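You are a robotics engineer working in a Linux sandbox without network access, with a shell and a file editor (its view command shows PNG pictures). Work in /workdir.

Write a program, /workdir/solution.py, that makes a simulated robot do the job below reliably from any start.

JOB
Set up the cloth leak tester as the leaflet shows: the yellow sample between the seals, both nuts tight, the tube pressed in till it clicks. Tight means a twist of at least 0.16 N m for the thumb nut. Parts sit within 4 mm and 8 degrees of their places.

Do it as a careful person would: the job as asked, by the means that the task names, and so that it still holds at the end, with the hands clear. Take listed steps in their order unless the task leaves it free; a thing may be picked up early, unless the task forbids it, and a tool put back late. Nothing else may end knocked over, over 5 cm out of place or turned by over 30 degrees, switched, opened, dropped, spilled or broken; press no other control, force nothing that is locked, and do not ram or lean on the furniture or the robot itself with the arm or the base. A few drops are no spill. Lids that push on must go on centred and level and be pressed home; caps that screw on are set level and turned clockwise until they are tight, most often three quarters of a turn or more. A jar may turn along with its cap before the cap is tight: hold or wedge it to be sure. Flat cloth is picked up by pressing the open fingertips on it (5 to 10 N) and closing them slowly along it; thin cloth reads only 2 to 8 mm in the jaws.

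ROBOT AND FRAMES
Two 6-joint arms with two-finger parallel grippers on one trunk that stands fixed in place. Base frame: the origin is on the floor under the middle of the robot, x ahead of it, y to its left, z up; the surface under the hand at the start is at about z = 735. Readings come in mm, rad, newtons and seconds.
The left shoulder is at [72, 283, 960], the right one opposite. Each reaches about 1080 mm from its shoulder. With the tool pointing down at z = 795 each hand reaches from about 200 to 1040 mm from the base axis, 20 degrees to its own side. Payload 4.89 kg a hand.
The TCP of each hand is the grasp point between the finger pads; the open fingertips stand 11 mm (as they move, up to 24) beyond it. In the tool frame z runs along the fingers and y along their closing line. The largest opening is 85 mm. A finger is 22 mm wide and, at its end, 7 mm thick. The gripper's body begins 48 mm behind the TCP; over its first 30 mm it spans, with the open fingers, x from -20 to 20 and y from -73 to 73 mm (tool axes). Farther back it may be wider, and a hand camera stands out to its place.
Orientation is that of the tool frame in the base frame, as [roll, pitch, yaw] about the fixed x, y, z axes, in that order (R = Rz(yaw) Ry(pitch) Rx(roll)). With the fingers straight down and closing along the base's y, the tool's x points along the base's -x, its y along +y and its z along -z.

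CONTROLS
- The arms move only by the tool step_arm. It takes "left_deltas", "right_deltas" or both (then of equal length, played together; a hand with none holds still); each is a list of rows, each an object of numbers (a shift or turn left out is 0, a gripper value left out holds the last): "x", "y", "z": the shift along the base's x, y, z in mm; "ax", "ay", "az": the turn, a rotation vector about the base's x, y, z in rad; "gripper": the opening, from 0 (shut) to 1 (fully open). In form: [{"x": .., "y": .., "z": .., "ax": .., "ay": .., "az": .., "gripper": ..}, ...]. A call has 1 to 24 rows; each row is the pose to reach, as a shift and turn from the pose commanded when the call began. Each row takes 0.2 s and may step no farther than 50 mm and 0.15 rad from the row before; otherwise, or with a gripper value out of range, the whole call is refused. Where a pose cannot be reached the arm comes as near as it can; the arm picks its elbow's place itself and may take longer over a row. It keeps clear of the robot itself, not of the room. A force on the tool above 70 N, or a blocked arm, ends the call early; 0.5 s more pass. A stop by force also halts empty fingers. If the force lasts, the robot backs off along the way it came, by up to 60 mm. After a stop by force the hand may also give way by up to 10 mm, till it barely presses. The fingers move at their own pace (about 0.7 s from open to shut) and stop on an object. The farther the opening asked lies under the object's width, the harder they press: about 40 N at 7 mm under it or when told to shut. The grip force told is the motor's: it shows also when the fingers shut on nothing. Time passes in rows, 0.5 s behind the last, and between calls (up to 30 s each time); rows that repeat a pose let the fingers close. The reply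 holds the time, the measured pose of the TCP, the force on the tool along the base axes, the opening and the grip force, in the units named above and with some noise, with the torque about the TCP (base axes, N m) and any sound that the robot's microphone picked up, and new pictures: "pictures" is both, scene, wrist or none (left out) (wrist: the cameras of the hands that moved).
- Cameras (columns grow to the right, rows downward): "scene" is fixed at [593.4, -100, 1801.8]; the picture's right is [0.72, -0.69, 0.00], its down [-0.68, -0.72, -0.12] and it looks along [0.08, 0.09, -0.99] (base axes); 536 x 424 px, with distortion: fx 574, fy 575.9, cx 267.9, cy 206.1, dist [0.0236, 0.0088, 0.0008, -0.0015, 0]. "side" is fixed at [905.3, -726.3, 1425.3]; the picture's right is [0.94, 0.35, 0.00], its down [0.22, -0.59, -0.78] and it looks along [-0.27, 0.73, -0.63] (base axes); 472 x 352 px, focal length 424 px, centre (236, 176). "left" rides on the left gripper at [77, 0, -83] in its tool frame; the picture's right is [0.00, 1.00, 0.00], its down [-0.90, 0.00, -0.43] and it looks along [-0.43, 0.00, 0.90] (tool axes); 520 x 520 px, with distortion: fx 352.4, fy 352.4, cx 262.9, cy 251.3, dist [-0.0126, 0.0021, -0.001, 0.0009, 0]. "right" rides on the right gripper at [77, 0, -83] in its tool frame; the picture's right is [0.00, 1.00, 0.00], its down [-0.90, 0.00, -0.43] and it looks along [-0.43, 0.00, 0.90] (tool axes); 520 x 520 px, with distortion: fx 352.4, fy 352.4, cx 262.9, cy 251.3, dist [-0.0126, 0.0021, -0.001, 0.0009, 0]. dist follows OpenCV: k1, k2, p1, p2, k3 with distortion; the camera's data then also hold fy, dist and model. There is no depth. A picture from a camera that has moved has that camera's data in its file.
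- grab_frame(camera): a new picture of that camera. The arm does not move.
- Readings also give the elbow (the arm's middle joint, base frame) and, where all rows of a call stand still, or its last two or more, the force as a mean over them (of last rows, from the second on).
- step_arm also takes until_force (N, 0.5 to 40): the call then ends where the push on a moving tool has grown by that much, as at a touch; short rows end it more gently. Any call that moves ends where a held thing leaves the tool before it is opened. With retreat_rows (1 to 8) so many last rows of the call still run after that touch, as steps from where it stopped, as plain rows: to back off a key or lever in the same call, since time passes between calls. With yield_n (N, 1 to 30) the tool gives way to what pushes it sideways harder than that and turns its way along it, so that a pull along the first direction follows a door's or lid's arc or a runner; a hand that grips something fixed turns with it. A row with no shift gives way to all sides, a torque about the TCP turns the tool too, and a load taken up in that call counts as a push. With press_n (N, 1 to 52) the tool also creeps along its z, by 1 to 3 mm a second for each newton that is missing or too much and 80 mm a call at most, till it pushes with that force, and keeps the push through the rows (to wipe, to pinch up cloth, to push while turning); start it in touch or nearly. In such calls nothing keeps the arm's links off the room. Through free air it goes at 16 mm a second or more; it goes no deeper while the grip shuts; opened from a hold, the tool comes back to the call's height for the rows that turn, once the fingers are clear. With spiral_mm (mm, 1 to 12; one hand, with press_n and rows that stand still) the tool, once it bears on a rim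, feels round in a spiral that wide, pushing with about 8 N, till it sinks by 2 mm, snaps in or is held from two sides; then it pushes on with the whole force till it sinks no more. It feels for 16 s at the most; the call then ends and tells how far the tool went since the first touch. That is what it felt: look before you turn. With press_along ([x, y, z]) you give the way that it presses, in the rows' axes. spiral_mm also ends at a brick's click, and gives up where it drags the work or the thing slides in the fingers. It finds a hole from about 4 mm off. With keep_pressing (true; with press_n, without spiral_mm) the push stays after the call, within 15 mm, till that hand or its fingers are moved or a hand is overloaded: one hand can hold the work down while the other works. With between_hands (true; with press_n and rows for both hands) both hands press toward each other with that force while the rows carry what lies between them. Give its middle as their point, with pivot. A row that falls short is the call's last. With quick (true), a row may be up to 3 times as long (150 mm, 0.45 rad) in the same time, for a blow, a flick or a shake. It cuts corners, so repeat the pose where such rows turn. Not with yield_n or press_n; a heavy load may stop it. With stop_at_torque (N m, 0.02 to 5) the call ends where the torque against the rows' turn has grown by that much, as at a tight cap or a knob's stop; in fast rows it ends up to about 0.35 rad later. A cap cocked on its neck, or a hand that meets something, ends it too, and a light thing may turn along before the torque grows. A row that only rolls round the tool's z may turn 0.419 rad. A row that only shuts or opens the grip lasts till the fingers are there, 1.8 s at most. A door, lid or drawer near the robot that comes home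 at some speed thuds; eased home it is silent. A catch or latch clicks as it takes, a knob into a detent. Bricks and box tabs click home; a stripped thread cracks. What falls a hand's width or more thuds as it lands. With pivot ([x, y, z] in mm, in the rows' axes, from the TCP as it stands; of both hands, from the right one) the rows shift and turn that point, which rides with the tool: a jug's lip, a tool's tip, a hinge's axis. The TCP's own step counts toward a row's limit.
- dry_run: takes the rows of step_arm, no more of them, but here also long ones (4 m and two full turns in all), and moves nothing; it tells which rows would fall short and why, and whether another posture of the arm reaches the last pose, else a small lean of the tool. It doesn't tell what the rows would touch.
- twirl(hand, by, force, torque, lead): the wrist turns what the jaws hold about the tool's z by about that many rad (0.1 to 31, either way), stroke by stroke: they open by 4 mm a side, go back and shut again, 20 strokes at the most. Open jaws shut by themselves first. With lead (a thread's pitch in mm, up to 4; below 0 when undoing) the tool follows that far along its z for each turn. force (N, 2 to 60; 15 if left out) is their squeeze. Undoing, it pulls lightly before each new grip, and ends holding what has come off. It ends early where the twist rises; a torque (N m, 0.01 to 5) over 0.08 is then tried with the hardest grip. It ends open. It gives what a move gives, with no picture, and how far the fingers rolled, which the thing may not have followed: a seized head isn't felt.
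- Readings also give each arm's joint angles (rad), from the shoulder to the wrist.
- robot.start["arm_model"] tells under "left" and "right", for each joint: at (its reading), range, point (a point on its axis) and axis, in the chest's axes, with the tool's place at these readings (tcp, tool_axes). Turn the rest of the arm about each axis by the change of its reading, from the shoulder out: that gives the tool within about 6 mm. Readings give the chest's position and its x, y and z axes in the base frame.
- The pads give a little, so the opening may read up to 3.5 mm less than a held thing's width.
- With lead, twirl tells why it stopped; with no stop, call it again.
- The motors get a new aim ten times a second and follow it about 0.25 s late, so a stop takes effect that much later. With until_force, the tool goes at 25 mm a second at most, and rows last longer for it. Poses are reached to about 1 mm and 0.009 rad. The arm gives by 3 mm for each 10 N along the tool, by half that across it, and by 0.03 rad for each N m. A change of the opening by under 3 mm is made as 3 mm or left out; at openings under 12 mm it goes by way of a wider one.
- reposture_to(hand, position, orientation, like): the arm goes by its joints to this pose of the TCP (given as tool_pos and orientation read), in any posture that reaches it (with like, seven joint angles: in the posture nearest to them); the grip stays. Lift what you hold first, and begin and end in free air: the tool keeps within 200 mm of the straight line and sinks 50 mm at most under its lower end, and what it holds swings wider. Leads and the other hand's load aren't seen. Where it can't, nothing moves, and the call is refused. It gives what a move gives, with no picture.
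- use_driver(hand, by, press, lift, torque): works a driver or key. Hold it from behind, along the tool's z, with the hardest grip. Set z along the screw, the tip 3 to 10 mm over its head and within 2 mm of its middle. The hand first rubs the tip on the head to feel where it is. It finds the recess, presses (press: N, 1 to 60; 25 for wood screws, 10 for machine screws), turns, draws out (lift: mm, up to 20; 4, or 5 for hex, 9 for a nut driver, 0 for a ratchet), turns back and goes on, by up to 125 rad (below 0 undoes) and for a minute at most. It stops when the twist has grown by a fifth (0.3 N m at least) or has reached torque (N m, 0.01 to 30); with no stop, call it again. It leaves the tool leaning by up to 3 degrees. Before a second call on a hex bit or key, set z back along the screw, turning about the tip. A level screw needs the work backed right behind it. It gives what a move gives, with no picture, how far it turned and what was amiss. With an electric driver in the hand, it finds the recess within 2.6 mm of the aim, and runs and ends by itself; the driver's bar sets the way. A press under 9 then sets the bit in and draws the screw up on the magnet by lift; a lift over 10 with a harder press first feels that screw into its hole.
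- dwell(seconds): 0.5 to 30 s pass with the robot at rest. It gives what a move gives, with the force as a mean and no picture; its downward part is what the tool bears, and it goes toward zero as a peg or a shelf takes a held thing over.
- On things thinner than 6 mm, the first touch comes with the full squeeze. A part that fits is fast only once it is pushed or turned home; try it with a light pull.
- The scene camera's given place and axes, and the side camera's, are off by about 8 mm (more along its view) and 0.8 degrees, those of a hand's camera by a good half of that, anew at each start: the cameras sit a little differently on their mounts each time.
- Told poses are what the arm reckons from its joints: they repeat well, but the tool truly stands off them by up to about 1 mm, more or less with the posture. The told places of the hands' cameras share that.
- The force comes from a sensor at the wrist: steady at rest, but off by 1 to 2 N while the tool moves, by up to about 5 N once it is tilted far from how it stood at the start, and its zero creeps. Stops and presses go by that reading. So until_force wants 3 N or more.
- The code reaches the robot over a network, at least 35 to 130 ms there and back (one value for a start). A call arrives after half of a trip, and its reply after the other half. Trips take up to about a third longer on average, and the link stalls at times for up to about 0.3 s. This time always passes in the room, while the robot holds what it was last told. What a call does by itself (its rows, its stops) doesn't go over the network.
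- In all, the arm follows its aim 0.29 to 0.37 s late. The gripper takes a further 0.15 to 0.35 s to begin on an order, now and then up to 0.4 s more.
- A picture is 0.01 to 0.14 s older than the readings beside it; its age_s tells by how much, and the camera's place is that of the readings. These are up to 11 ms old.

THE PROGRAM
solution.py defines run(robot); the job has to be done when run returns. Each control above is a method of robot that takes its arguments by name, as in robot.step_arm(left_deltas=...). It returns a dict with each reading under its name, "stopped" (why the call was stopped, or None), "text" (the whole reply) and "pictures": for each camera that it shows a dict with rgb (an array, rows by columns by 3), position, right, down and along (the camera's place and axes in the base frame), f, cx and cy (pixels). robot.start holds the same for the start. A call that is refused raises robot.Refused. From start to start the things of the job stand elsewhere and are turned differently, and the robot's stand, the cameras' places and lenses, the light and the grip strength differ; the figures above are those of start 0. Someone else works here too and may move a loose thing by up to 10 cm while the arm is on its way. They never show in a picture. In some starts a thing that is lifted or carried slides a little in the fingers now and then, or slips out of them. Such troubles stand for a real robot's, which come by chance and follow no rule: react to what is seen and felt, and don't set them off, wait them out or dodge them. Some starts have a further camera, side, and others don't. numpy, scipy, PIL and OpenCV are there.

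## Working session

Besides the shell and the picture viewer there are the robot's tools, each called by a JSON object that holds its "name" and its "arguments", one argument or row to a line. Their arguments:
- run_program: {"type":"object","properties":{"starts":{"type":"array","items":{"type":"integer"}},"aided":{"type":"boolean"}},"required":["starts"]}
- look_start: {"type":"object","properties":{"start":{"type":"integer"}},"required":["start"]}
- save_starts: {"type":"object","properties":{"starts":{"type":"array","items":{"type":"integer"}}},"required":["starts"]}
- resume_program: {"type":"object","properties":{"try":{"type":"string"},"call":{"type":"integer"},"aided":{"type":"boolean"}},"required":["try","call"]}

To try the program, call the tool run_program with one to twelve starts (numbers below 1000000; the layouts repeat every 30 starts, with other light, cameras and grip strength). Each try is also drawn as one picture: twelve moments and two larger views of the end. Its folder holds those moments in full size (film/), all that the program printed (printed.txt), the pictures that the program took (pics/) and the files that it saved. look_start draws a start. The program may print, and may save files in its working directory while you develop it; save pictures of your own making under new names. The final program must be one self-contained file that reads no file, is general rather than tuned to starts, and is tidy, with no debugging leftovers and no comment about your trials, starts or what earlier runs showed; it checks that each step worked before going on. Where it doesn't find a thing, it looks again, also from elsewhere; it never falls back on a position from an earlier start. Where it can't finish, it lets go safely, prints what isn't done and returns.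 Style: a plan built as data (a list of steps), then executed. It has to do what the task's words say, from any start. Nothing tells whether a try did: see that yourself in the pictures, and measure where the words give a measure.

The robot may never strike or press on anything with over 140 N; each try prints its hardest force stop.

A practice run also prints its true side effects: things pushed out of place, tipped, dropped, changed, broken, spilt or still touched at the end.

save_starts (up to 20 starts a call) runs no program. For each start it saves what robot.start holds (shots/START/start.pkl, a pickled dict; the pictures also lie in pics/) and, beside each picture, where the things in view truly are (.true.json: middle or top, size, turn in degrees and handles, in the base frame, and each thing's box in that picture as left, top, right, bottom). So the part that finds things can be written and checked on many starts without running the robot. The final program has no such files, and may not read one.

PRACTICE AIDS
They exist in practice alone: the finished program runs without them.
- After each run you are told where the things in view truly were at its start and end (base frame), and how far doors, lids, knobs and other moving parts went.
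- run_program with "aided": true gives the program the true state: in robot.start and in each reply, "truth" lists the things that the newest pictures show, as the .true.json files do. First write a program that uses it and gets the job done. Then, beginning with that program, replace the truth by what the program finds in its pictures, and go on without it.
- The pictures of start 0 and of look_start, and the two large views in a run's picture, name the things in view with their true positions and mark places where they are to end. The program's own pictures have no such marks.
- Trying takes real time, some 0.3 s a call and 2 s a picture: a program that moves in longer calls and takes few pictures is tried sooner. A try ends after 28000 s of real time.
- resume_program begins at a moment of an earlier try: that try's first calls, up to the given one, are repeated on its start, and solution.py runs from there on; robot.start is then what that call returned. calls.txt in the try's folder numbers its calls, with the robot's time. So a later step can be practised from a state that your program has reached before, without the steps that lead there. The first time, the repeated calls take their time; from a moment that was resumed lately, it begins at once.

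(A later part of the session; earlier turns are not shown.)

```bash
        """Joint angles, close together, that lead to the goal over whatever is or may be on the table."""
        start, safe = self.linkage.joints(self.pose[None])[0][0], self.world.board[2, 3] + HEADROOM
        routes = [[start, goal]] if apart(*self.linkage.forward(np.array([start, goal]))[0])[0] < 60 else []
        routes += [self.climb(start, safe + up) + self.climb(goal, safe + up)[::-1] for up in range(0, 301, 40)]
        tucks = [TUCKED + end * (1, 0, 0, 0, 0, 1) for end in (start, goal)]
        routes += [self.climb(start, safe + 100) + tucks + self.climb(goal, safe + 100)[::-1]]
        obstacles = self.world.obstacles(self.load and self.load.name)
'''+s[b:]
s=s.replace("self.world.fixtures + self.world.others())","self.world.obstacles())")
s=s.replace("        self.travel(choices[0], FULL_OPENING)","        self.travel(choices[0], None if self.load else FULL_OPENING)")
open(f,'w').write(s)
f='src/65_grasp.py'
sub(f,"arm.world.fixtures + arm.world.others(thing.name)","arm.world.obstacles(thing.name)")
sub(f,'''    return sorted(found, key''','''    if shape.fallen and not shape.reversible:
        overturn = frame((low + high) * Z, turn(PI * Y))
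        found += [Hold(overturn @ hold.tool, hold.cost) for hold in found]
    return sorted(found, key''')
E
cat > src/70_job.py <<'E'
# ---------------------------------------------------------------------------------------- the plan

@dataclass(frozen=True)
class Step:
    action: str         # the method of Job that carries it out
    part: str
    shape: Shape
    host: str           # what the part goes onto
    seat: tuple         # where its foot ends up, in the host's frame
    depth: float        # how far it is guided before it gets there
    slack: float = 2.5  # how far above its seat it may be left by this step


PLAN = [
    Step("put", "cup", CUP, "base", (0, 0, 17), 4.5),
    Step("put", "sleeve 1", SLEEVE, "base", (RODS[0], 0, 15.3), 108),
    Step("put", "sleeve 2", SLEEVE, "base", (RODS[1], 0, 15.3), 108),
    Step("put", "well plate", WELL_PLATE, "base", (0, 0, 70.5), 52.5),
    Step("put", "seal 1", SEAL, "well plate", (0, 0, 8.5), 21),
    Step("put", "hoop", HOOP, "well plate", (0, 0, 14.7), 15),
    Step("put", "seal 2", SEAL, "well plate", (0, 0, 23.7), 6),
    Step("put", "clamp plate", CLAMP_PLATE, "base", (0, 0, 100.5), 22.5),
    Step("put", "nut 1", NUT, "base", (RODS[0], 0, 108.5), 14.5, slack=11),
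    Step("tighten", "nut 1", NUT, "base", (RODS[0], 0, 108.5), 14.5),
    Step("put", "nut 2", NUT, "base", (RODS[1], 0, 108.5), 14.5, slack=11),
    Step("tighten", "nut 2", NUT, "base", (RODS[1], 0, 108.5), 14.5),
    Step("tighten", "nut 1", NUT, "base", (RODS[0], 0, 108.5), 14.5),
    Step("put", "tube", TUBE, "clamp plate", (0, 0, 8.5), 15.5, slack=5),
    Step("press", "tube", TUBE, "clamp plate", (0, 0, 8.5), 15.5),
    Step("put", "funnel", FUNNEL, "tube", (0, 0, 129), 21, slack=3.5),
]
E
cat > src/80_run.py <<'E'

ATTEMPTS = 6
PITCH = 1.25            # of the rods' thread
TIGHT = 0.27            # N m to which the nuts are turned; the job asks for 0.16
PUSHES = (22, 36, 50)   # N with which the tube is pressed, until it clicks
STRAIGHT_DOWN = [0, 0, -1]


class Job:
    """Carries out the plan with the right arm; the left one is parked out of the way."""

    def __init__(self, robot):
        self.robot, self.world = robot, World()
        self.arm, self.idle = Arm(robot, "right", self.world), Arm(robot, "left", self.world)
        self.seated = {}    # the step that put each part in, and how far above its seat it is
        self.lost = set()   # parts that are not where they were last seen

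    # ---- finding things

    def facing(self, yaw=0, tilt=0):
        return pointing(turn_of(self.world.board[:3, :3])[2] + PI / 2 + yaw, tilt)

    def pictures(self, outlooks):
        """Views of targets, each from a distance and a side; those that cannot be taken are left out."""
        views = []
        for target, distance, yaw, tilt in outlooks:
            joints = self.arm.outlook(target, distance, self.facing(yaw, tilt))
            if joints is not None:
                self.arm.travel(joints, FULL_OPENING)
                views.append(self.arm.look())
        if not views:
            raise Trouble("the camera cannot be brought to look there")
        return views

    def survey(self, number):
        """Views of the whole table, from other places each time."""
        spot = self.world.spot
        if number % 2 == 0:
            return self.pictures([(spot(x, 0), 480, 0, 0.1 * number) for x in (-360, -120, 120, 360)])
        places = [(x, -90) for x in (450, 225, 0, -225, -450)] + [(x, 130) for x in (-450, -225, 0, 225, 450)]
        return self.pictures([(spot(x, y), 350, number * PI / 2, 0) for x, y in places])

    def get_bearings(self, attempt):
        """Finds the board, the way the hand camera sits, and the parts."""
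        world = self.world
        scenes = [View(self.robot.start["pictures"]["scene"])]
        if attempt:
            self.arm.travel(TUCKED)
            scenes.append(View(self.robot.grab_frame(camera="scene")["pictures"]["scene"]))
        world.board[:] = find_board(scenes, BOARD_TOP)
        self.idle.travel(PARKED)
        views = self.survey(attempt)
        base = world.search("base", BASE, views, world.spot(0, 20), 60)
        if not base:
            raise Trouble("the tester's base was not found")
        world.things["base"] = base
        sides = (0, 0.45), (PI / 2, 0), (0, -0.45), (-PI / 2, 0), (3, 0)
        close = self.pictures([(base.middle - 20 * Z, 280, yaw + attempt, tilt) for yaw, tilt in sides])
        world.things["base"] = calibrate(base, views + close, self.arm.mount)
        world.board[:] = world.base.pose @ inverse(BASE_ON_BOARD)
        shapes = {step.part: step.shape for step in PLAN}
        for name in sorted(shapes, key=lambda name: -shapes[name].half.prod()):
            thing = world.find(name, shapes[name], views)
            if thing:
                world.things[name] = thing

    def look_closely(self, step, around, radius, side=0):
        """The part, if it shows near a point from three sides. It may also be caught on the way to its seat."""
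        world = self.world
        around = np.r_[around[:2], world.ground(around[None], step.part)[0] + 15]
        views = self.pictures([(around, 200 + radius, side + yaw, tilt) for yaw, tilt in ((0, 0.2), (1.9, 0), (-1.9, 0))])
        guesses = [world.find(step.part, step.shape, views, around, radius)]
        if step.host in world.things and norm(self.seat(step)[:2, 3] - around[:2]) < radius:
            shifts = grid(span(3, 1), span(3, 1), np.arange(0, step.depth + 6))
            caught = seek(Thing(step.part, step.shape, self.seat(step)), views, shifts, SEATED, world.others(step.part))
            guesses.append(world.refine(caught, views))
        thing = best_of(guesses)
        return thing if thing and thing.match > SURE else None

    def locate(self, step):
        """Looks for a part round where it was last, then all over the table."""
        last = self.world.things.pop(step.part, None)
        thing, shun = last and self.look_closely(step, last.middle, 130), []
        for number in range(3):
            views = [] if thing else self.survey(number)
            for _ in range(0 if thing else 2):
                guess = None if thing else self.world.find(step.part, step.shape, views, shun=shun)
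                if guess:
                    thing = self.look_closely(step, guess.middle, 50, number)
                    shun.append(guess.middle)
        if not thing:
            raise Trouble(f"the {step.part} is nowhere to be seen")
        self.world.things[step.part] = thing
        self.lost.discard(step.part)

    def follow(self, name, view):
        """Brings a part and its neighbours up to date from a picture; any of them may have been moved."""
        world = self.world
        old = world.things[name]
        thing = world.refine(old, [view])
        if thing.match < GOOD:
            thing = best_of([thing, world.find(name, old.shape, [view], old.middle, 120)])
        if thing.match < SURE:
            self.lost.add(name)
            raise Trouble(f"the {name} is not where it was")
        world.things[name] = thing
        for other in world.others(name):
            if other.name not in ("base", *self.seated) and norm(other.middle - thing.middle) < 200:
                if fit(other, [view], RESTING, world.others(other.name)).match < SURE:
                    moved = world.search(other.name, other.shape, [view], thing.middle, 90)
                    if moved and moved.match > GOOD and norm(moved.middle - other.middle) < 120:
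                        world.things[other.name] = moved

    # ---- the tester as it grows

    def seat(self, step):
        return self.world.things[step.host].pose @ frame(step.seat)

    def height(self, step, thing):
        """How far the part is above its seat, and how far it is off to the side or out of true there."""
        pose = inverse(self.seat(step)) @ thing.pose
        middle = carry(pose, [thing.shape.middle])[0] - thing.shape.middle
        return middle[2], norm(middle[:2]) + 40 * thing.at(pose).tilt

    def sight_host(self, step, view):
        """Brings the tester up to date from a picture, so that the seat is known as this view has it."""
        world, arm = self.world, self.arm
        for name in dict.fromkeys(["base", step.host]):
            old = world.things[name]
            others = [other for other in world.others(name) if other.name != step.part]
            others += [arm.held if arm.load else world.things[step.part]]
            seen = fit(old, [view], (1, 1, 0.5, 0.0005, 0.0005, 0.003), others, reaches=(3, 2.5, 2, 2))
            if seen.match < GOOD:
                sought = seek(old, [view], grid(span(8, 0.5), span(8, 0.5), [0]), (1, 1, 0.5, 0.0005, 0.0005, 0.02), others)
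                seen = sought if sought.match > seen.match + 0.1 else seen
            if seen.match > SURE:
                world.things[name] = seen
            for part, (earlier, height) in self.seated.items() if name == "base" else ():
                world.things[part].pose = self.seat(earlier) @ frame(height * Z)

    def sight_seated(self, step, views):
        """The part as it shows at its seat, or a little above it."""
        thing = Thing(step.part, step.shape, self.seat(step))
        shifts = grid([0], [0], np.arange(-1, max(step.slack, 3) + 1, 0.5))
        return seek(thing, views, shifts, SEATED, self.world.others(step.part), reaches=(3, 2.5, 2, 2))

    def is_seated(self, step, thing):
        height, offset = self.height(step, thing)
        return -3 < height < step.slack and offset < 4

    def verify(self, step):
        """Looks whether the part sits where it should; from elsewhere too, if the first look leaves doubt."""
        views = [self.arm.look()]
        self.sight_host(step, views[0])
        thing = self.sight_seated(step, views)
        if thing.match < SURE + 0.08 or not self.is_seated(step, thing):
            views = self.pictures([(thing.middle, 200, yaw, 0.2) for yaw in (0, 1.9, -1.9)])
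            thing = self.sight_seated(step, views)
        if thing.match < SURE - 0.05 or not self.is_seated(step, thing):
            self.seated.pop(step.part, None)
            self.lost.add(step.part)
            raise Trouble(f"the {step.part} does not sit where it should")
        height = self.height(step, thing)[0] if step.slack > 4 else 0
        self.seated[step.part] = step, height
        self.world.things[step.part] = thing.at(self.seat(step) @ frame(height * Z))

    # ---- handling

    def aims(self, step, thing):
        """Where the part may be taken, best first: to its seat, or to a rest from which to take it anew."""
        yield alike(step.shape, self.seat(step)), max(step.depth + 10, 40)
        for tilt in sorted((0, *step.shape.fallen)):
            if tilt == 0 or 0.5 < tilt < thing.tilt - 0.5 or self.arm.load and tilt > 0.5:
                yield self.world.free_rests(step.shape, tilt, self.world.spot(0, -100)), 40

    def pick_up(self, step):
        world, arm = self.world, self.arm
        for attempt in range(5):
            thing = world.things[step.part]
            plans = (plan_grasp(arm, thing, goals, rise) for goals, rise in self.aims(step, thing))
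            hold, way = next((plan for plan in plans if plan[0]), (None, None))
            if not hold:
                self.lost.add(step.part)
                raise Trouble(f"there is no way to take the {step.part}")
            distance, angle = apart(arm.pose, way.lane[-1])
            if attempt and distance < 12 and angle < 0.15:
                break
            arm.travel(way.lane[-1], FULL_OPENING)
            self.follow(step.part, arm.look())
        else:
            raise Trouble(f"the {step.part} does not stay in one place")
        if arm.play(through([arm.pose, *way.lane[::-1]], 4.5), way.opening, until_force=8):
            raise Trouble(f"the fingers met something on their way to the {step.part}")
        thing = fit(thing.at(way.pose), [arm.look()], (2, 2, 0.6, 0.004, 0.004, 0.03), world.others(step.part))
        if thing.match < SURE - 0.1:
            raise Trouble(f"the {step.part} is not between the fingers")
        if apart(arm.pose, thing.pose @ hold.tool)[0] > 0.7:
            arm.glide(thing.pose @ hold.tool, 2)
        offset = (inverse(thing.pose @ hold.tool) @ arm.pose)[:3, 3] * (1, 0, 1)
        arm.rest(step.shape.grip[0] - step.shape.squeeze)
        if abs(arm.read("width") - step.shape.held_width) > 4.5 or not arm.is_gripping:
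            raise Trouble(f"the fingers did not get the {step.part}")
        arm.load = thing.at(inverse(hold.tool @ frame(offset)))
        stopped = arm.play(through([arm.pose, *way.lane[1:]], 8))
        if stopped or not arm.is_gripping:
            raise Trouble(f"the {step.part} did not come along")

    def sight_load(self, view):
        """Brings the pose of the part in the fingers up to date. Tells whether the picture shows it there."""
        arm, shape = self.arm, self.arm.load.shape
        widths = arm.read("width") - np.array([1, 0.2, 1.8]) if shape.squash else [shape.grip[0]]
        squashes = [np.diag([1, width / shape.grip[0], 1, 1]) for width in widths]
        shapes = [arm.held.at(arm.held.pose @ squash) for squash in squashes]
        axes, others = arm.pose[:3, :3], self.world.others(arm.load.name)
        guesses = [fit(held, [view], (1, 0.3, 0.4, 0.004, 0.015, 0.004), others, axes, (3, 2.5, 2, 2)) for held in shapes]
        if best_of(guesses).match < GOOD:
            pivot = arm.pose @ frame((fingertip(arm.opening) - 8) * Z)
            swings = pivot @ spun(Y, span(0.6, 0.05)) @ inverse(pivot)
            shifts = grid(span(16, 0.8), [0], span(16, 0.8)) @ axes.T
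            scores = np.array([scan(arm.held.at(swung), [view], shifts) for swung in swings @ shapes[0].pose])
            swing, shift = np.unravel_index(scores.argmax(), scores.shape)
            slid = [fit(held.at(shifted(swings[swing] @ held.pose, shifts[shift])), [view],
                        (2, 0.3, 2, 0.004, 0.05, 0.02), others, axes) for held in shapes]
            guesses = slid if best_of(slid).match > best_of(guesses).match + 0.08 else guesses
        best = best_of(guesses)
        if best.match > SURE - 0.1:
            arm.load = best.at(inverse(arm.pose) @ best.pose @ inverse(squashes[guesses.index(best)]))
        return best.match > SURE - 0.1

    def lower(self, start, gap, slow_from):
        """Goes straight down from `gap` above a seat until the part touches; slowly where it is likely to."""
        heights = [gap]
        while heights[-1] > -6:
            heights.append(heights[-1] - (1.2 if heights[-1] < 7 or heights[-1] > slow_from else 4))
        self.arm.play(shifted(start, np.outer(np.array(heights[1:]) - gap, Z)), until_force=6)
        if not self.arm.is_gripping:
            raise Trouble(f"the {self.arm.load.name} left the fingers")

    def insert(self, step, way):
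        """Lines the part up over its seat and feels it down; round about where it is caught on an edge."""
        arm, turn_in_seat = self.arm, inverse(self.seat(step)) @ way.pose
        view = arm.look()
        if not self.sight_load(view):
            self.set_down(step, anywhere=True)
            raise Trouble(f"the {step.part} does not show in the fingers")
        self.sight_host(step, view)
        start = shifted(self.seat(step) @ turn_in_seat @ inverse(arm.load.pose), (step.depth + 3) * Z)
        distance, angle = apart(shifted(way.lane[0], (step.depth + 3) * Z), start)
        if distance > 5 or angle > 0.06:
            return False
        arm.glide(start, 4)
        for attempt in range(4):
            self.lower(arm.pose, self.height(step, arm.held)[0], step.depth - 18)
            if not -2 < self.height(step, arm.held)[0] < step.slack - 0.5:
                self.sight_load(arm.look())
            if self.height(step, arm.held)[0] < step.slack - 0.5:
                return True
            if self.height(step, arm.held)[1] > 5 or attempt == 3:
                break
            arm.rest(press_n=9, spiral_mm=2 + attempt, press_along=STRAIGHT_DOWN)
        raise Trouble(f"the {step.part} does not go down to its seat")

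    def let_go(self, way):
        arm = self.arm
        self.world.things[arm.load.name], arm.load = arm.held, None
        arm.rest(way.opening)
        if arm.rise(way.lane[-1][2, 3] - way.lane[0][2, 3]):
            raise Trouble("the hand did not come free")

    def set_down(self, step, anywhere=False):
        """Puts the part down on a free place of the board."""
        arm = self.arm
        aims = list(self.aims(step, arm.load))[1:]
        way = next(filter(None, (best_way(arm, arm.load, goals, inverse(arm.load.pose), rise) for goals, rise in aims)), None)
        if not way:
            raise Trouble(f"there is no place to put the {step.part} down")
        arm.travel(way.lane[-1])
        self.lower(arm.pose, arm.pose[2, 3] - way.lane[0][2, 3], 0 if anywhere else FAR)
        self.let_go(way)

    # ---- the steps

    def put(self, step):
        """Brings the part to its seat, by way of other places and holds where that is needed."""
        world, arm = self.world, self.arm
        for _ in range(8):
            if not arm.load:
                if step.part in self.lost or step.part not in world.things:
                    self.locate(step)
                if self.is_seated(step, world.things[step.part]):
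                    return self.verify(step)
                self.pick_up(step)
            goals, rise = next(self.aims(step, arm.load))
            way = best_way(arm, arm.load, goals, inverse(arm.load.pose), rise)
            if not way:
                self.set_down(step)
                continue
            arm.travel(way.lane[-1])
            if self.insert(step, way):
                self.let_go(way)
                return self.verify(step)
        raise Trouble(f"no hold on the {step.part} gets it to its seat")

    def tighten(self, step):
        """Runs the nut down its rod until it takes the twist, looking after each go how far it has come."""
        world, arm = self.world, self.arm
        nut, hold = world.things[step.part], holds(step.shape)[0]
        way = best_way(arm, nut, alike(nut.shape, nut.pose), hold.tool, 30)
        if not way:
            raise Trouble(f"the hand cannot get over the {step.part}")
        arm.travel(way.lane[-1], way.opening)
        loose = replace(step, slack=step.depth)
        stopped = None
        for _ in range(7):
            view = arm.look()
            self.sight_host(step, view)
            nut = self.sight_seated(loose, [view])
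            height = self.height(step, nut)[0] if nut.match > SURE else self.seated[step.part][1]
            self.seated[step.part] = step, height
            if stopped:
                break
            centred = self.seat(step)[:3, 3] + (max(height, 0) + hold.tool[2, 3]) * Z
            upright = frame(centred, swing(arm.pose[:3, 2], -Z) @ arm.pose[:3, :3])
            if arm.play(through([arm.pose, upright], 3), until_force=8):
                raise Trouble(f"the fingers met something on their way to the {step.part}")
            turns = np.clip(height / PITCH + 1, 1, 4.9)
            stopped = arm.command("twirl", hand=arm.side, by=float(2 * PI * turns), force=15, torque=TIGHT, lead=PITCH)["stopped"]
        arm.rise(40)
        if not stopped or "twist" not in stopped or height > step.slack:
            raise Trouble(f"the {step.part} did not come tight")
        self.verify(step)

    def press(self, step):
        """Presses on the tube's rim with the fingertips, harder each time, until it clicks."""
        world, arm, opening = self.world, self.arm, 14
        yaws, tilts = grid(np.radians(np.arange(0, 360, 15)), span(0.5, 0.1)).T
        tools = pointing(yaws, tilts)
        tips = np.c_[11 * np.sign(tilts), 0 * tilts, np.full(len(tilts), fingertip(opening))]
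        tools = tools @ frame(-tips)
        rim = world.things[step.part].pose @ frame(step.shape.height * Z)
        ways = lanes(shifted(tools, rim[:3, 3]), 15)
        costs = arm.rate(ways, [opening], world.obstacles(step.part)) + 3 * np.abs(tilts)
        if costs.min() == np.inf:
            raise Trouble(f"the hand cannot get over the {step.part}")
        arm.travel(ways[costs.argmin(), -1], opening)
        tube = fit(world.things[step.part], [arm.look()], (1, 1, 0.5, 0.02, 0.02, 0.01), world.others(step.part))
        rim = tube.pose @ frame(step.shape.height * Z) if tube.match > SURE else rim
        touch = shifted(tools[costs.argmin()], rim[:3, 3])
        arm.glide(shifted(touch, 4 * Z), 4)
        if not arm.play(through([arm.pose, shifted(touch, -5 * Z)], 1), until_force=5):
            raise Trouble(f"the fingers missed the {step.part}")
        for push in PUSHES:
            if not self.has_clicked():
                arm.rest(rows=8, press_n=push, press_along=STRAIGHT_DOWN)
        arm.rise(35)
        arm.rest(FULL_OPENING)
        if not self.has_clicked():
            raise Trouble(f"the {step.part} did not click")
        self.verify(step)

    def has_clicked(self):
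        return any("snap" in sound or "click" in sound for sound in self.arm.sounds)

    def recover(self):
        """Gets the hand up and clear, with its part if it still has it."""
        arm = self.arm
        arm.rest()
        if arm.load and not arm.is_gripping:
            self.lost.add(arm.load.name)
            self.world.things[arm.load.name], arm.load = arm.held, None
        if not arm.load and arm.is_gripping:
            arm.rest(arm.opening + 20)
        if arm.pose[2, 3] < self.world.board[2, 3] + 330:
            arm.rise(125)

    def persist(self, action):
        """Tries an action until it works."""
        for attempt in range(ATTEMPTS):
            try:
                return action(attempt)
            except Trouble as trouble:
                print(f"{trouble}; {'trying again' if attempt < ATTEMPTS - 1 else 'giving up'}")
                self.recover()
        raise Trouble("too many attempts have failed")

    def carry_out(self, step):
        if step.action == "put":
            self.arm.sounds.clear()
        self.persist(lambda attempt: getattr(self, step.action)(step))

    def withdraw(self, step):
        """Puts down what is still in the fingers and takes the hand away from the work."""
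        if self.arm.load:
            self.set_down(step, anywhere=True)
        self.arm.travel(TUCKED, FULL_OPENING)


def run(robot):
    job, left = Job(robot), list(PLAN)
    try:
        job.persist(job.get_bearings)
        while left:
            job.carry_out(left[0])
            left.pop(0)
    except Trouble:
        print("Not done:", ", ".join(f"{step.action} the {step.part}" for step in left))
    try:
        job.persist(lambda attempt: job.withdraw((left or PLAN)[0]))
    except Trouble:
        print("Not done: taking the hand clear")
E
python3 - <<'E'
def sub(f,a,b):
    s=open(f).read(); assert s.count(a)==1,(f,a,s.count(a)); open(f,'w').write(s.replace(a,b))
sub('src/10_geometry.py','import dataclass','import dataclass, replace')
f='src/60_arm.py'
s=open(f).read()
a=s.index("    def view_from(")
s=s[:a]+'''    def outlook(self, target, distance, wish):
        """Joint angles at which the camera looks at the target, turned as nearly as wished as it can be."""
        tools = pointing(*grid(np.radians(np.arange(0, 360, 10)), np.radians(np.arange(-40, 51, 5))).T)
        tools[:, :3, 3] = target - carry(tools @ CAMERA, [distance * unit(np.array([0, -0.15, 1]))])[:, 0]
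        joints, within = self.linkage.joints(tools)
        costs = apart(tools, wish)[1] + 0.02 * np.abs(joints - self.joints).max(1)
        choices = joints[[i for i in np.argsort(costs) if within[i]][:200]]
        if len(choices):
            choices = choices[self.gaps(choices, FULL_OPENING, self.world.obstacles())[0].min(1) > 25]
        return choices[0] if len(choices) else None


'''
open(f,'w').write(s)
f='src/40_vision.py'
sub(f,"Each view is first matched by itself. Gives the base, and the middling misfit in pixels.","Each view is first matched by itself. Sets `mount` and gives the base.")
sub(f,"    return base.at(pose), np.median(np.abs(errors))\n","    if np.median(np.abs(errors)) > 0.6:\n        raise Trouble(\"the views of the base do not agree\")\n    return base.at(pose)\n")
sub(f,"            best = score[i, j], frame((xs[i + 80], ys[j + 80], height), turn(yaw * Z))\n    return best\n","            best = score[i, j], frame((xs[i + 80], ys[j + 80], height), turn(yaw * Z))\n    return best[1]\n")
sub(f,"    best = (0, None)\n","    best = (-FAR, None)\n")
s=open('t6.py').read().replace("for s in PLAN:","for s in [s for s in PLAN if s.action=='put']:").replace("s.depth+12","max(s.depth+10,40)"); open('t6.py','w').write(s)
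s=open('harness.py').read()
s=s.replace("""log(f"{s.n} t{rep['t']:.0f}",""","""log(f"{s.n} t{rep['t']:.0f} w{time.time()-T0:.0f}",""").replace("LOG=None\n","LOG=None; T0=time.time()\n",1)
s=s.replace("""        if caller not in('seek','refine','calibrate'):""","""        if caller in('<listcomp>','<genexpr>','seek'): caller=sys._getframe(2).f_code.co_name
        if caller not in('seek','refine','calibrate','follow','<listcomp>'):""")
s=s.replace("""    core.fit=fit_
""","""    core.fit=fit_
    for name in ('carry_out','locate','set_down','recover','look_closely'):
        def deco(old,name):
            def new(self,*a,**k):
                log('=====' if name=='carry_out' else '  --',name,*[getattr(x,'action','')+' '+x.part for x in a if hasattr(x,'part')]); return old(self,*a,**k)
            return new
        setattr(Job,name,deco(getattr(Job,name),name))
    wrap(Job,'get_bearings',lambda r,j,*a:log('board',j.world.board[:3,3],'mount',j.arm.mount[:3,3],' '.join(f'{n}:{t.match:.2f}' for n,t in j.world.things.items())))
    wrap(Job,'follow',lambda r,j,n,v:log('   follow',n,'%.2f'%j.world.things[n].match,j.world.things[n].middle,'tilt %.0f'%np.degrees(j.world.things[n].tilt)))
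    wrap(Job,'look_closely',lambda r,*a:log('   found',r and (round(r.match,2),r.middle,'tilt %.0f'%np.degrees(r.tilt))))
    wrap(Job,'sight_seated',lambda r,j,s,v:log('   seated',s.part,'%.2f'%r.match,np.round(j.height(s,r),1)))
    wrap(Job,'lower',lambda r,j,*a:log('   lowered to',(inverse(j.world.base.pose)@j.arm.held.pose)[:3,3]))
    oldinit=Job.__init__
    def init(self,robot): oldinit(self,robot); spy.job=self
    Job.__init__=init
    def say(*a): print(f't{spy.last["t"]:.0f}',*a); log('!!!',*a)
    core.print=say
""")
s=s.replace("truth=spy.truth)","truth=spy.truth,seated={n:(PLAN.index(x[0]) if x[0] in PLAN else None,x[1]) for n,x in spy.job.seated.items()})")
s=s.replace("    if d['load']: job.arm.load","    job.seated={n:(PLAN[x[0]],x[1]) for n,x in d.get('seated',{}).items()}\n    if d['load']: job.arm.load")
open('harness.py','w').write(s)
E
python3 build.py; OMP_NUM_THREADS=1 python3 t6.py 1 12 18 21 25
cat > solution.py <<'E'
import sys; sys.path.insert(0,'/workdir')
import core, harness
def run(robot):
    core.run(harness.install(robot))
E
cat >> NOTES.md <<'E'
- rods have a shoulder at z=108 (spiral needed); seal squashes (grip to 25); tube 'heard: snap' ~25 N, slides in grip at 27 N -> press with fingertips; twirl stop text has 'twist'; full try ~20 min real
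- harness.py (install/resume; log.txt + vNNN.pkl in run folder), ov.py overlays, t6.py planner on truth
E
```

```text
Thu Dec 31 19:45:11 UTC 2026
1  sleeve 1:T40/2.2+0.7+0.4 2s
12  clamp plate:T20/0.5+0.3+0.1 tube:T30/0.8+0.3+0.2 funnel:T50/1.3+0.9+0.6 1s
18  sleeve 1:T40/2.2+1.0+0.4 clamp plate:T10/0.3+0.1+0.1 tube:T20/0.5+0.2+0.1 funnel:T40/1.5+0.7+0.3 2s
21  nut 1:T10/0.3+0.1+0.0 nut 2:T10/0.3+0.1+0.1 0s
25  sleeve 2:T10/0.8+0.0+0.2 seal 1:T10/0.3+0.4+0.2 hoop:T20/0.5+0.1+0.2 seal 2:T20/0.5+0.2+0.2 clamp plate:T20/0.5+0.2+0.1 nut 2:T10/0.3+0.1+0.1 tube:T30/0.8+0.4+0.2 funnel:T40/1.5+0.6+0.3 1s
```

```bash
cd /workdir && ls -la && wc -l src/* && cat solution.py && cat harness.py
```

```text
total 212
drwxr-xr-x  9 agent agent  4096 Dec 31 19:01 .
drwxr-xr-x 22 root  root   4096 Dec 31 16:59 ..
drwxr-xr-x  2 agent agent  4096 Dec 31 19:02 __pycache__
-rw-r--r--  1 agent agent   155 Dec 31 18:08 build.py
-rw-r--r--  1 agent agent 78298 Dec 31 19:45 core.py
-rw-r--r--  1 agent agent   548 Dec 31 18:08 devutil.py
-rw-r--r--  1 agent agent  5374 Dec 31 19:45 harness.py
-rw-r--r--  1 agent agent   184 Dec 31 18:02 he4.npy
-rw-r--r--  1 agent agent  1827 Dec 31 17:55 lib0.py
-rw-r--r--  1 agent agent   728 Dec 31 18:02 m1.py
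-rw-r--r--  1 agent agent  3286 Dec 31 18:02 m2.py
-rw-r--r--  1 agent agent  1329 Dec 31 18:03 m3.py
-rw-r--r--  1 agent agent  1781 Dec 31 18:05 m4.py
-rw-r--r--  1 agent agent  5771 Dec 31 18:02 meas.py
-rw-r--r--  1 agent agent   799 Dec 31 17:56 mont.py
-rw-r--r--  1 agent agent  1499 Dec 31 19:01 ov.py
-rw-r--r--  1 agent agent  1024 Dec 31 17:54 overview.py
drwxr-xr-x  2 agent agent  4096 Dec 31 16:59 pics
drwxr-xr-x 14 agent agent  4096 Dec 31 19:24 runs
drwxr-xr-x 32 agent agent  4096 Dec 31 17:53 shots
-rw-r--r--  1 agent agent   116 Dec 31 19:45 solution.py
drwxr-xr-x  2 agent agent  4096 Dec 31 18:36 src
drwxr-xr-x  3 agent agent  4096 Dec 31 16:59 start0
-rw-r--r--  1 agent agent   921 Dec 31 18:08 t1.py
-rw-r--r--  1 agent agent  1964 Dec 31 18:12 t2.py
-rw-r--r--  1 agent agent  1558 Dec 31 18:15 t3.py
-rw-r--r--  1 agent agent  1376 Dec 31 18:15 t4.py
-rw-r--r--  1 agent agent  1058 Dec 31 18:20 t5.py
-rw-r--r--  1 agent agent  1837 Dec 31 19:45 t6.py
-rw-r--r--  1 agent agent   906 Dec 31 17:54 table.py
drwxr-xr-x  2 agent agent  4096 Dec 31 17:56 v
   86 src/10_geometry.py
  216 src/20_shapes.py
   90 src/30_body.py
  297 src/40_vision.py
  106 src/50_world.py
  214 src/60_arm.py
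   90 src/65_grasp.py
   31 src/70_job.py
  410 src/80_run.py
 1540 total
import sys; sys.path.insert(0,'/workdir')
import core, harness
def run(robot):
    core.run(harness.install(robot))
"""dev logging around the robot"""
import sys, pickle, re, time, json, traceback
import numpy as np
import core
from core import *
np.set_printoptions(suppress=True,linewidth=220,precision=2)
LOG=None; T0=time.time()
def log(*a):
    global LOG
    if LOG is None: LOG=open('log.txt','a')
    print(*a,file=LOG,flush=True)
STD=('t:','left_','right_','chest','right joints allow','left joints allow','stopped')
def short(t):
    return re.sub(r'; the commanded pose.*','',t).replace('stopped in ','').replace(' (right hand)','').replace('the force on the tool changed by as much as was asked','force')
class Spy:
    def __init__(s,robot):
        s.r=robot; s.start=robot.start; s.Refused=robot.Refused; s.last=robot.start; s.n=0; s.job=None; s.truth=robot.start.get('truth')
    def __getattr__(s,name):
        fn=getattr(s.r,name)
        def call(**k):
            s.n+=1
            try: rep=fn(**k)
            except s.r.Refused as e:
                log(s.n,name,'REFUSED',e); raise
            if rep.get('truth'): s.truth=rep['truth']
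            if 'right_tool_pos' not in rep: log(s.n,name); return rep
            p0=np.array(s.last['right_tool_pos']); p=np.array(rep['right_tool_pos'])
            rows=k.get('right_deltas'); opt={a:b for a,b in k.items() if 'deltas' not in a}
            d=np.array([rows[-1][a] for a in 'xyz']) if rows else np.zeros(3)
            g=rows[-1].get('gripper') if rows else None
            extra=' | '.join(l for l in rep['text'].split('\n') if l and not l.startswith(STD))
            log(f"{s.n} t{rep['t']:.0f} w{time.time()-T0:.0f}",name if name!='step_arm' else f'{len(rows or [])}r',opt or '','' if g is None else f'g{g*85:.0f}','d',d.round(1),'err',(p-p0-d).round(1),'z',p[2],'F',np.array(rep['right_wrist_force']),'w',rep['right_width'],rep['right_grasp_force'],('STOP '+short(rep['stopped'])) if rep['stopped'] else '',extra[:400])
            s.last=rep
            return rep
        return call
def board_xyz(job,p): return carry(inverse(job.world.board),[p])[0].round(1)
def wrap(cls,name,after):
    old=getattr(cls,name)
    def new(*a,**k):
        r=old(*a,**k); after(r,*a,**k); return r
    setattr(cls,name,new)
def install(robot):
    spy=Spy(robot); shots=[]
    def looked(v,arm):
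        shots.append(1)
        pickle.dump(dict(pic=v.picture,pose=arm.pose,opening=arm.opening,mount=arm.mount.copy(),board=arm.world.board.copy(),
            things={n:t.pose.copy() for n,t in arm.world.things.items() if t},load=arm.load and (arm.load.name,arm.load.pose.copy()),truth=spy.truth,seated={n:(PLAN.index(x[0]) if x[0] in PLAN else None,x[1]) for n,x in spy.job.seated.items()}),open(f'v{spy.n:03d}.pkl','wb'))
    wrap(Arm,'look',looked)
    oldfit=core.fit; depth=[0]
    def fit_(thing,views,doubt,*a,**k):
        r=oldfit(thing,views,doubt,*a,**k)
        caller=sys._getframe(1).f_code.co_name
        if caller in('<listcomp>','<genexpr>','seek'): caller=sys._getframe(2).f_code.co_name
        if caller not in('seek','refine','calibrate','follow','<listcomp>'):
            Rt=spy.job.arm.pose[:3,:3]
            log(f'   fit[{caller}]',thing.name,'%.2f'%r.match,'tool d',((r.middle-thing.middle)@Rt).round(2),'deg',np.degrees(turn_of(r.pose[:3,:3]@thing.pose[:3,:3].T)@Rt).round(1))
        return r
    core.fit=fit_
    for name in ('carry_out','locate','set_down','recover','look_closely'):
        def deco(old,name):
            def new(self,*a,**k):
                log('=====' if name=='carry_out' else '  --',name,*[getattr(x,'action','')+' '+x.part for x in a if hasattr(x,'part')]); return old(self,*a,**k)
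            return new
        setattr(Job,name,deco(getattr(Job,name),name))
    wrap(Job,'get_bearings',lambda r,j,*a:log('board',j.world.board[:3,3],'mount',j.arm.mount[:3,3],' '.join(f'{n}:{t.match:.2f}' for n,t in j.world.things.items())))
    wrap(Job,'follow',lambda r,j,n,v:log('   follow',n,'%.2f'%j.world.things[n].match,j.world.things[n].middle,'tilt %.0f'%np.degrees(j.world.things[n].tilt)))
    wrap(Job,'look_closely',lambda r,*a:log('   found',r and (round(r.match,2),r.middle,'tilt %.0f'%np.degrees(r.tilt))))
    wrap(Job,'sight_seated',lambda r,j,s,v:log('   seated',s.part,'%.2f'%r.match,np.round(j.height(s,r),1)))
    wrap(Job,'lower',lambda r,j,*a:log('   lowered to',(inverse(j.world.base.pose)@j.arm.held.pose)[:3,3]))
    oldinit=Job.__init__
    def init(self,robot): oldinit(self,robot); spy.job=self
    Job.__init__=init
    def say(*a): print(f't{spy.last["t"]:.0f}',*a); log('!!!',*a)
    core.print=say
    return spy

def restore(robot,path):
    """a job with the state saved at a look"""
    spy=install(robot); job=spy.job=Job(spy); d=pickle.load(open(path,'rb')); W=job.world
    W.board[:]=d['board']; job.arm.mount[:]=d['mount']; shapes={s.part:s.shape for s in PLAN}; shapes['base']=BASE
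    for n,p in d['things'].items(): W.things[n]=Thing(n,shapes[n],p)
    job.seated={n:(PLAN[x[0]],x[1]) for n,x in d.get('seated',{}).items()}
    if d['load']: job.arm.load=Thing(d['load'][0],shapes[d['load'][0]],d['load'][1])
    return job
def resume(robot,run,call):
    import devutil
    if 'arm_model' not in robot.start:
        s=devutil.start(int(run.split('start')[1])); robot.start['arm_model']=s['arm_model']; robot.start.setdefault('chest position',s['chest position'])
    return restore(robot,f'/workdir/runs/{run}/v{call:03d}.pkl')
```

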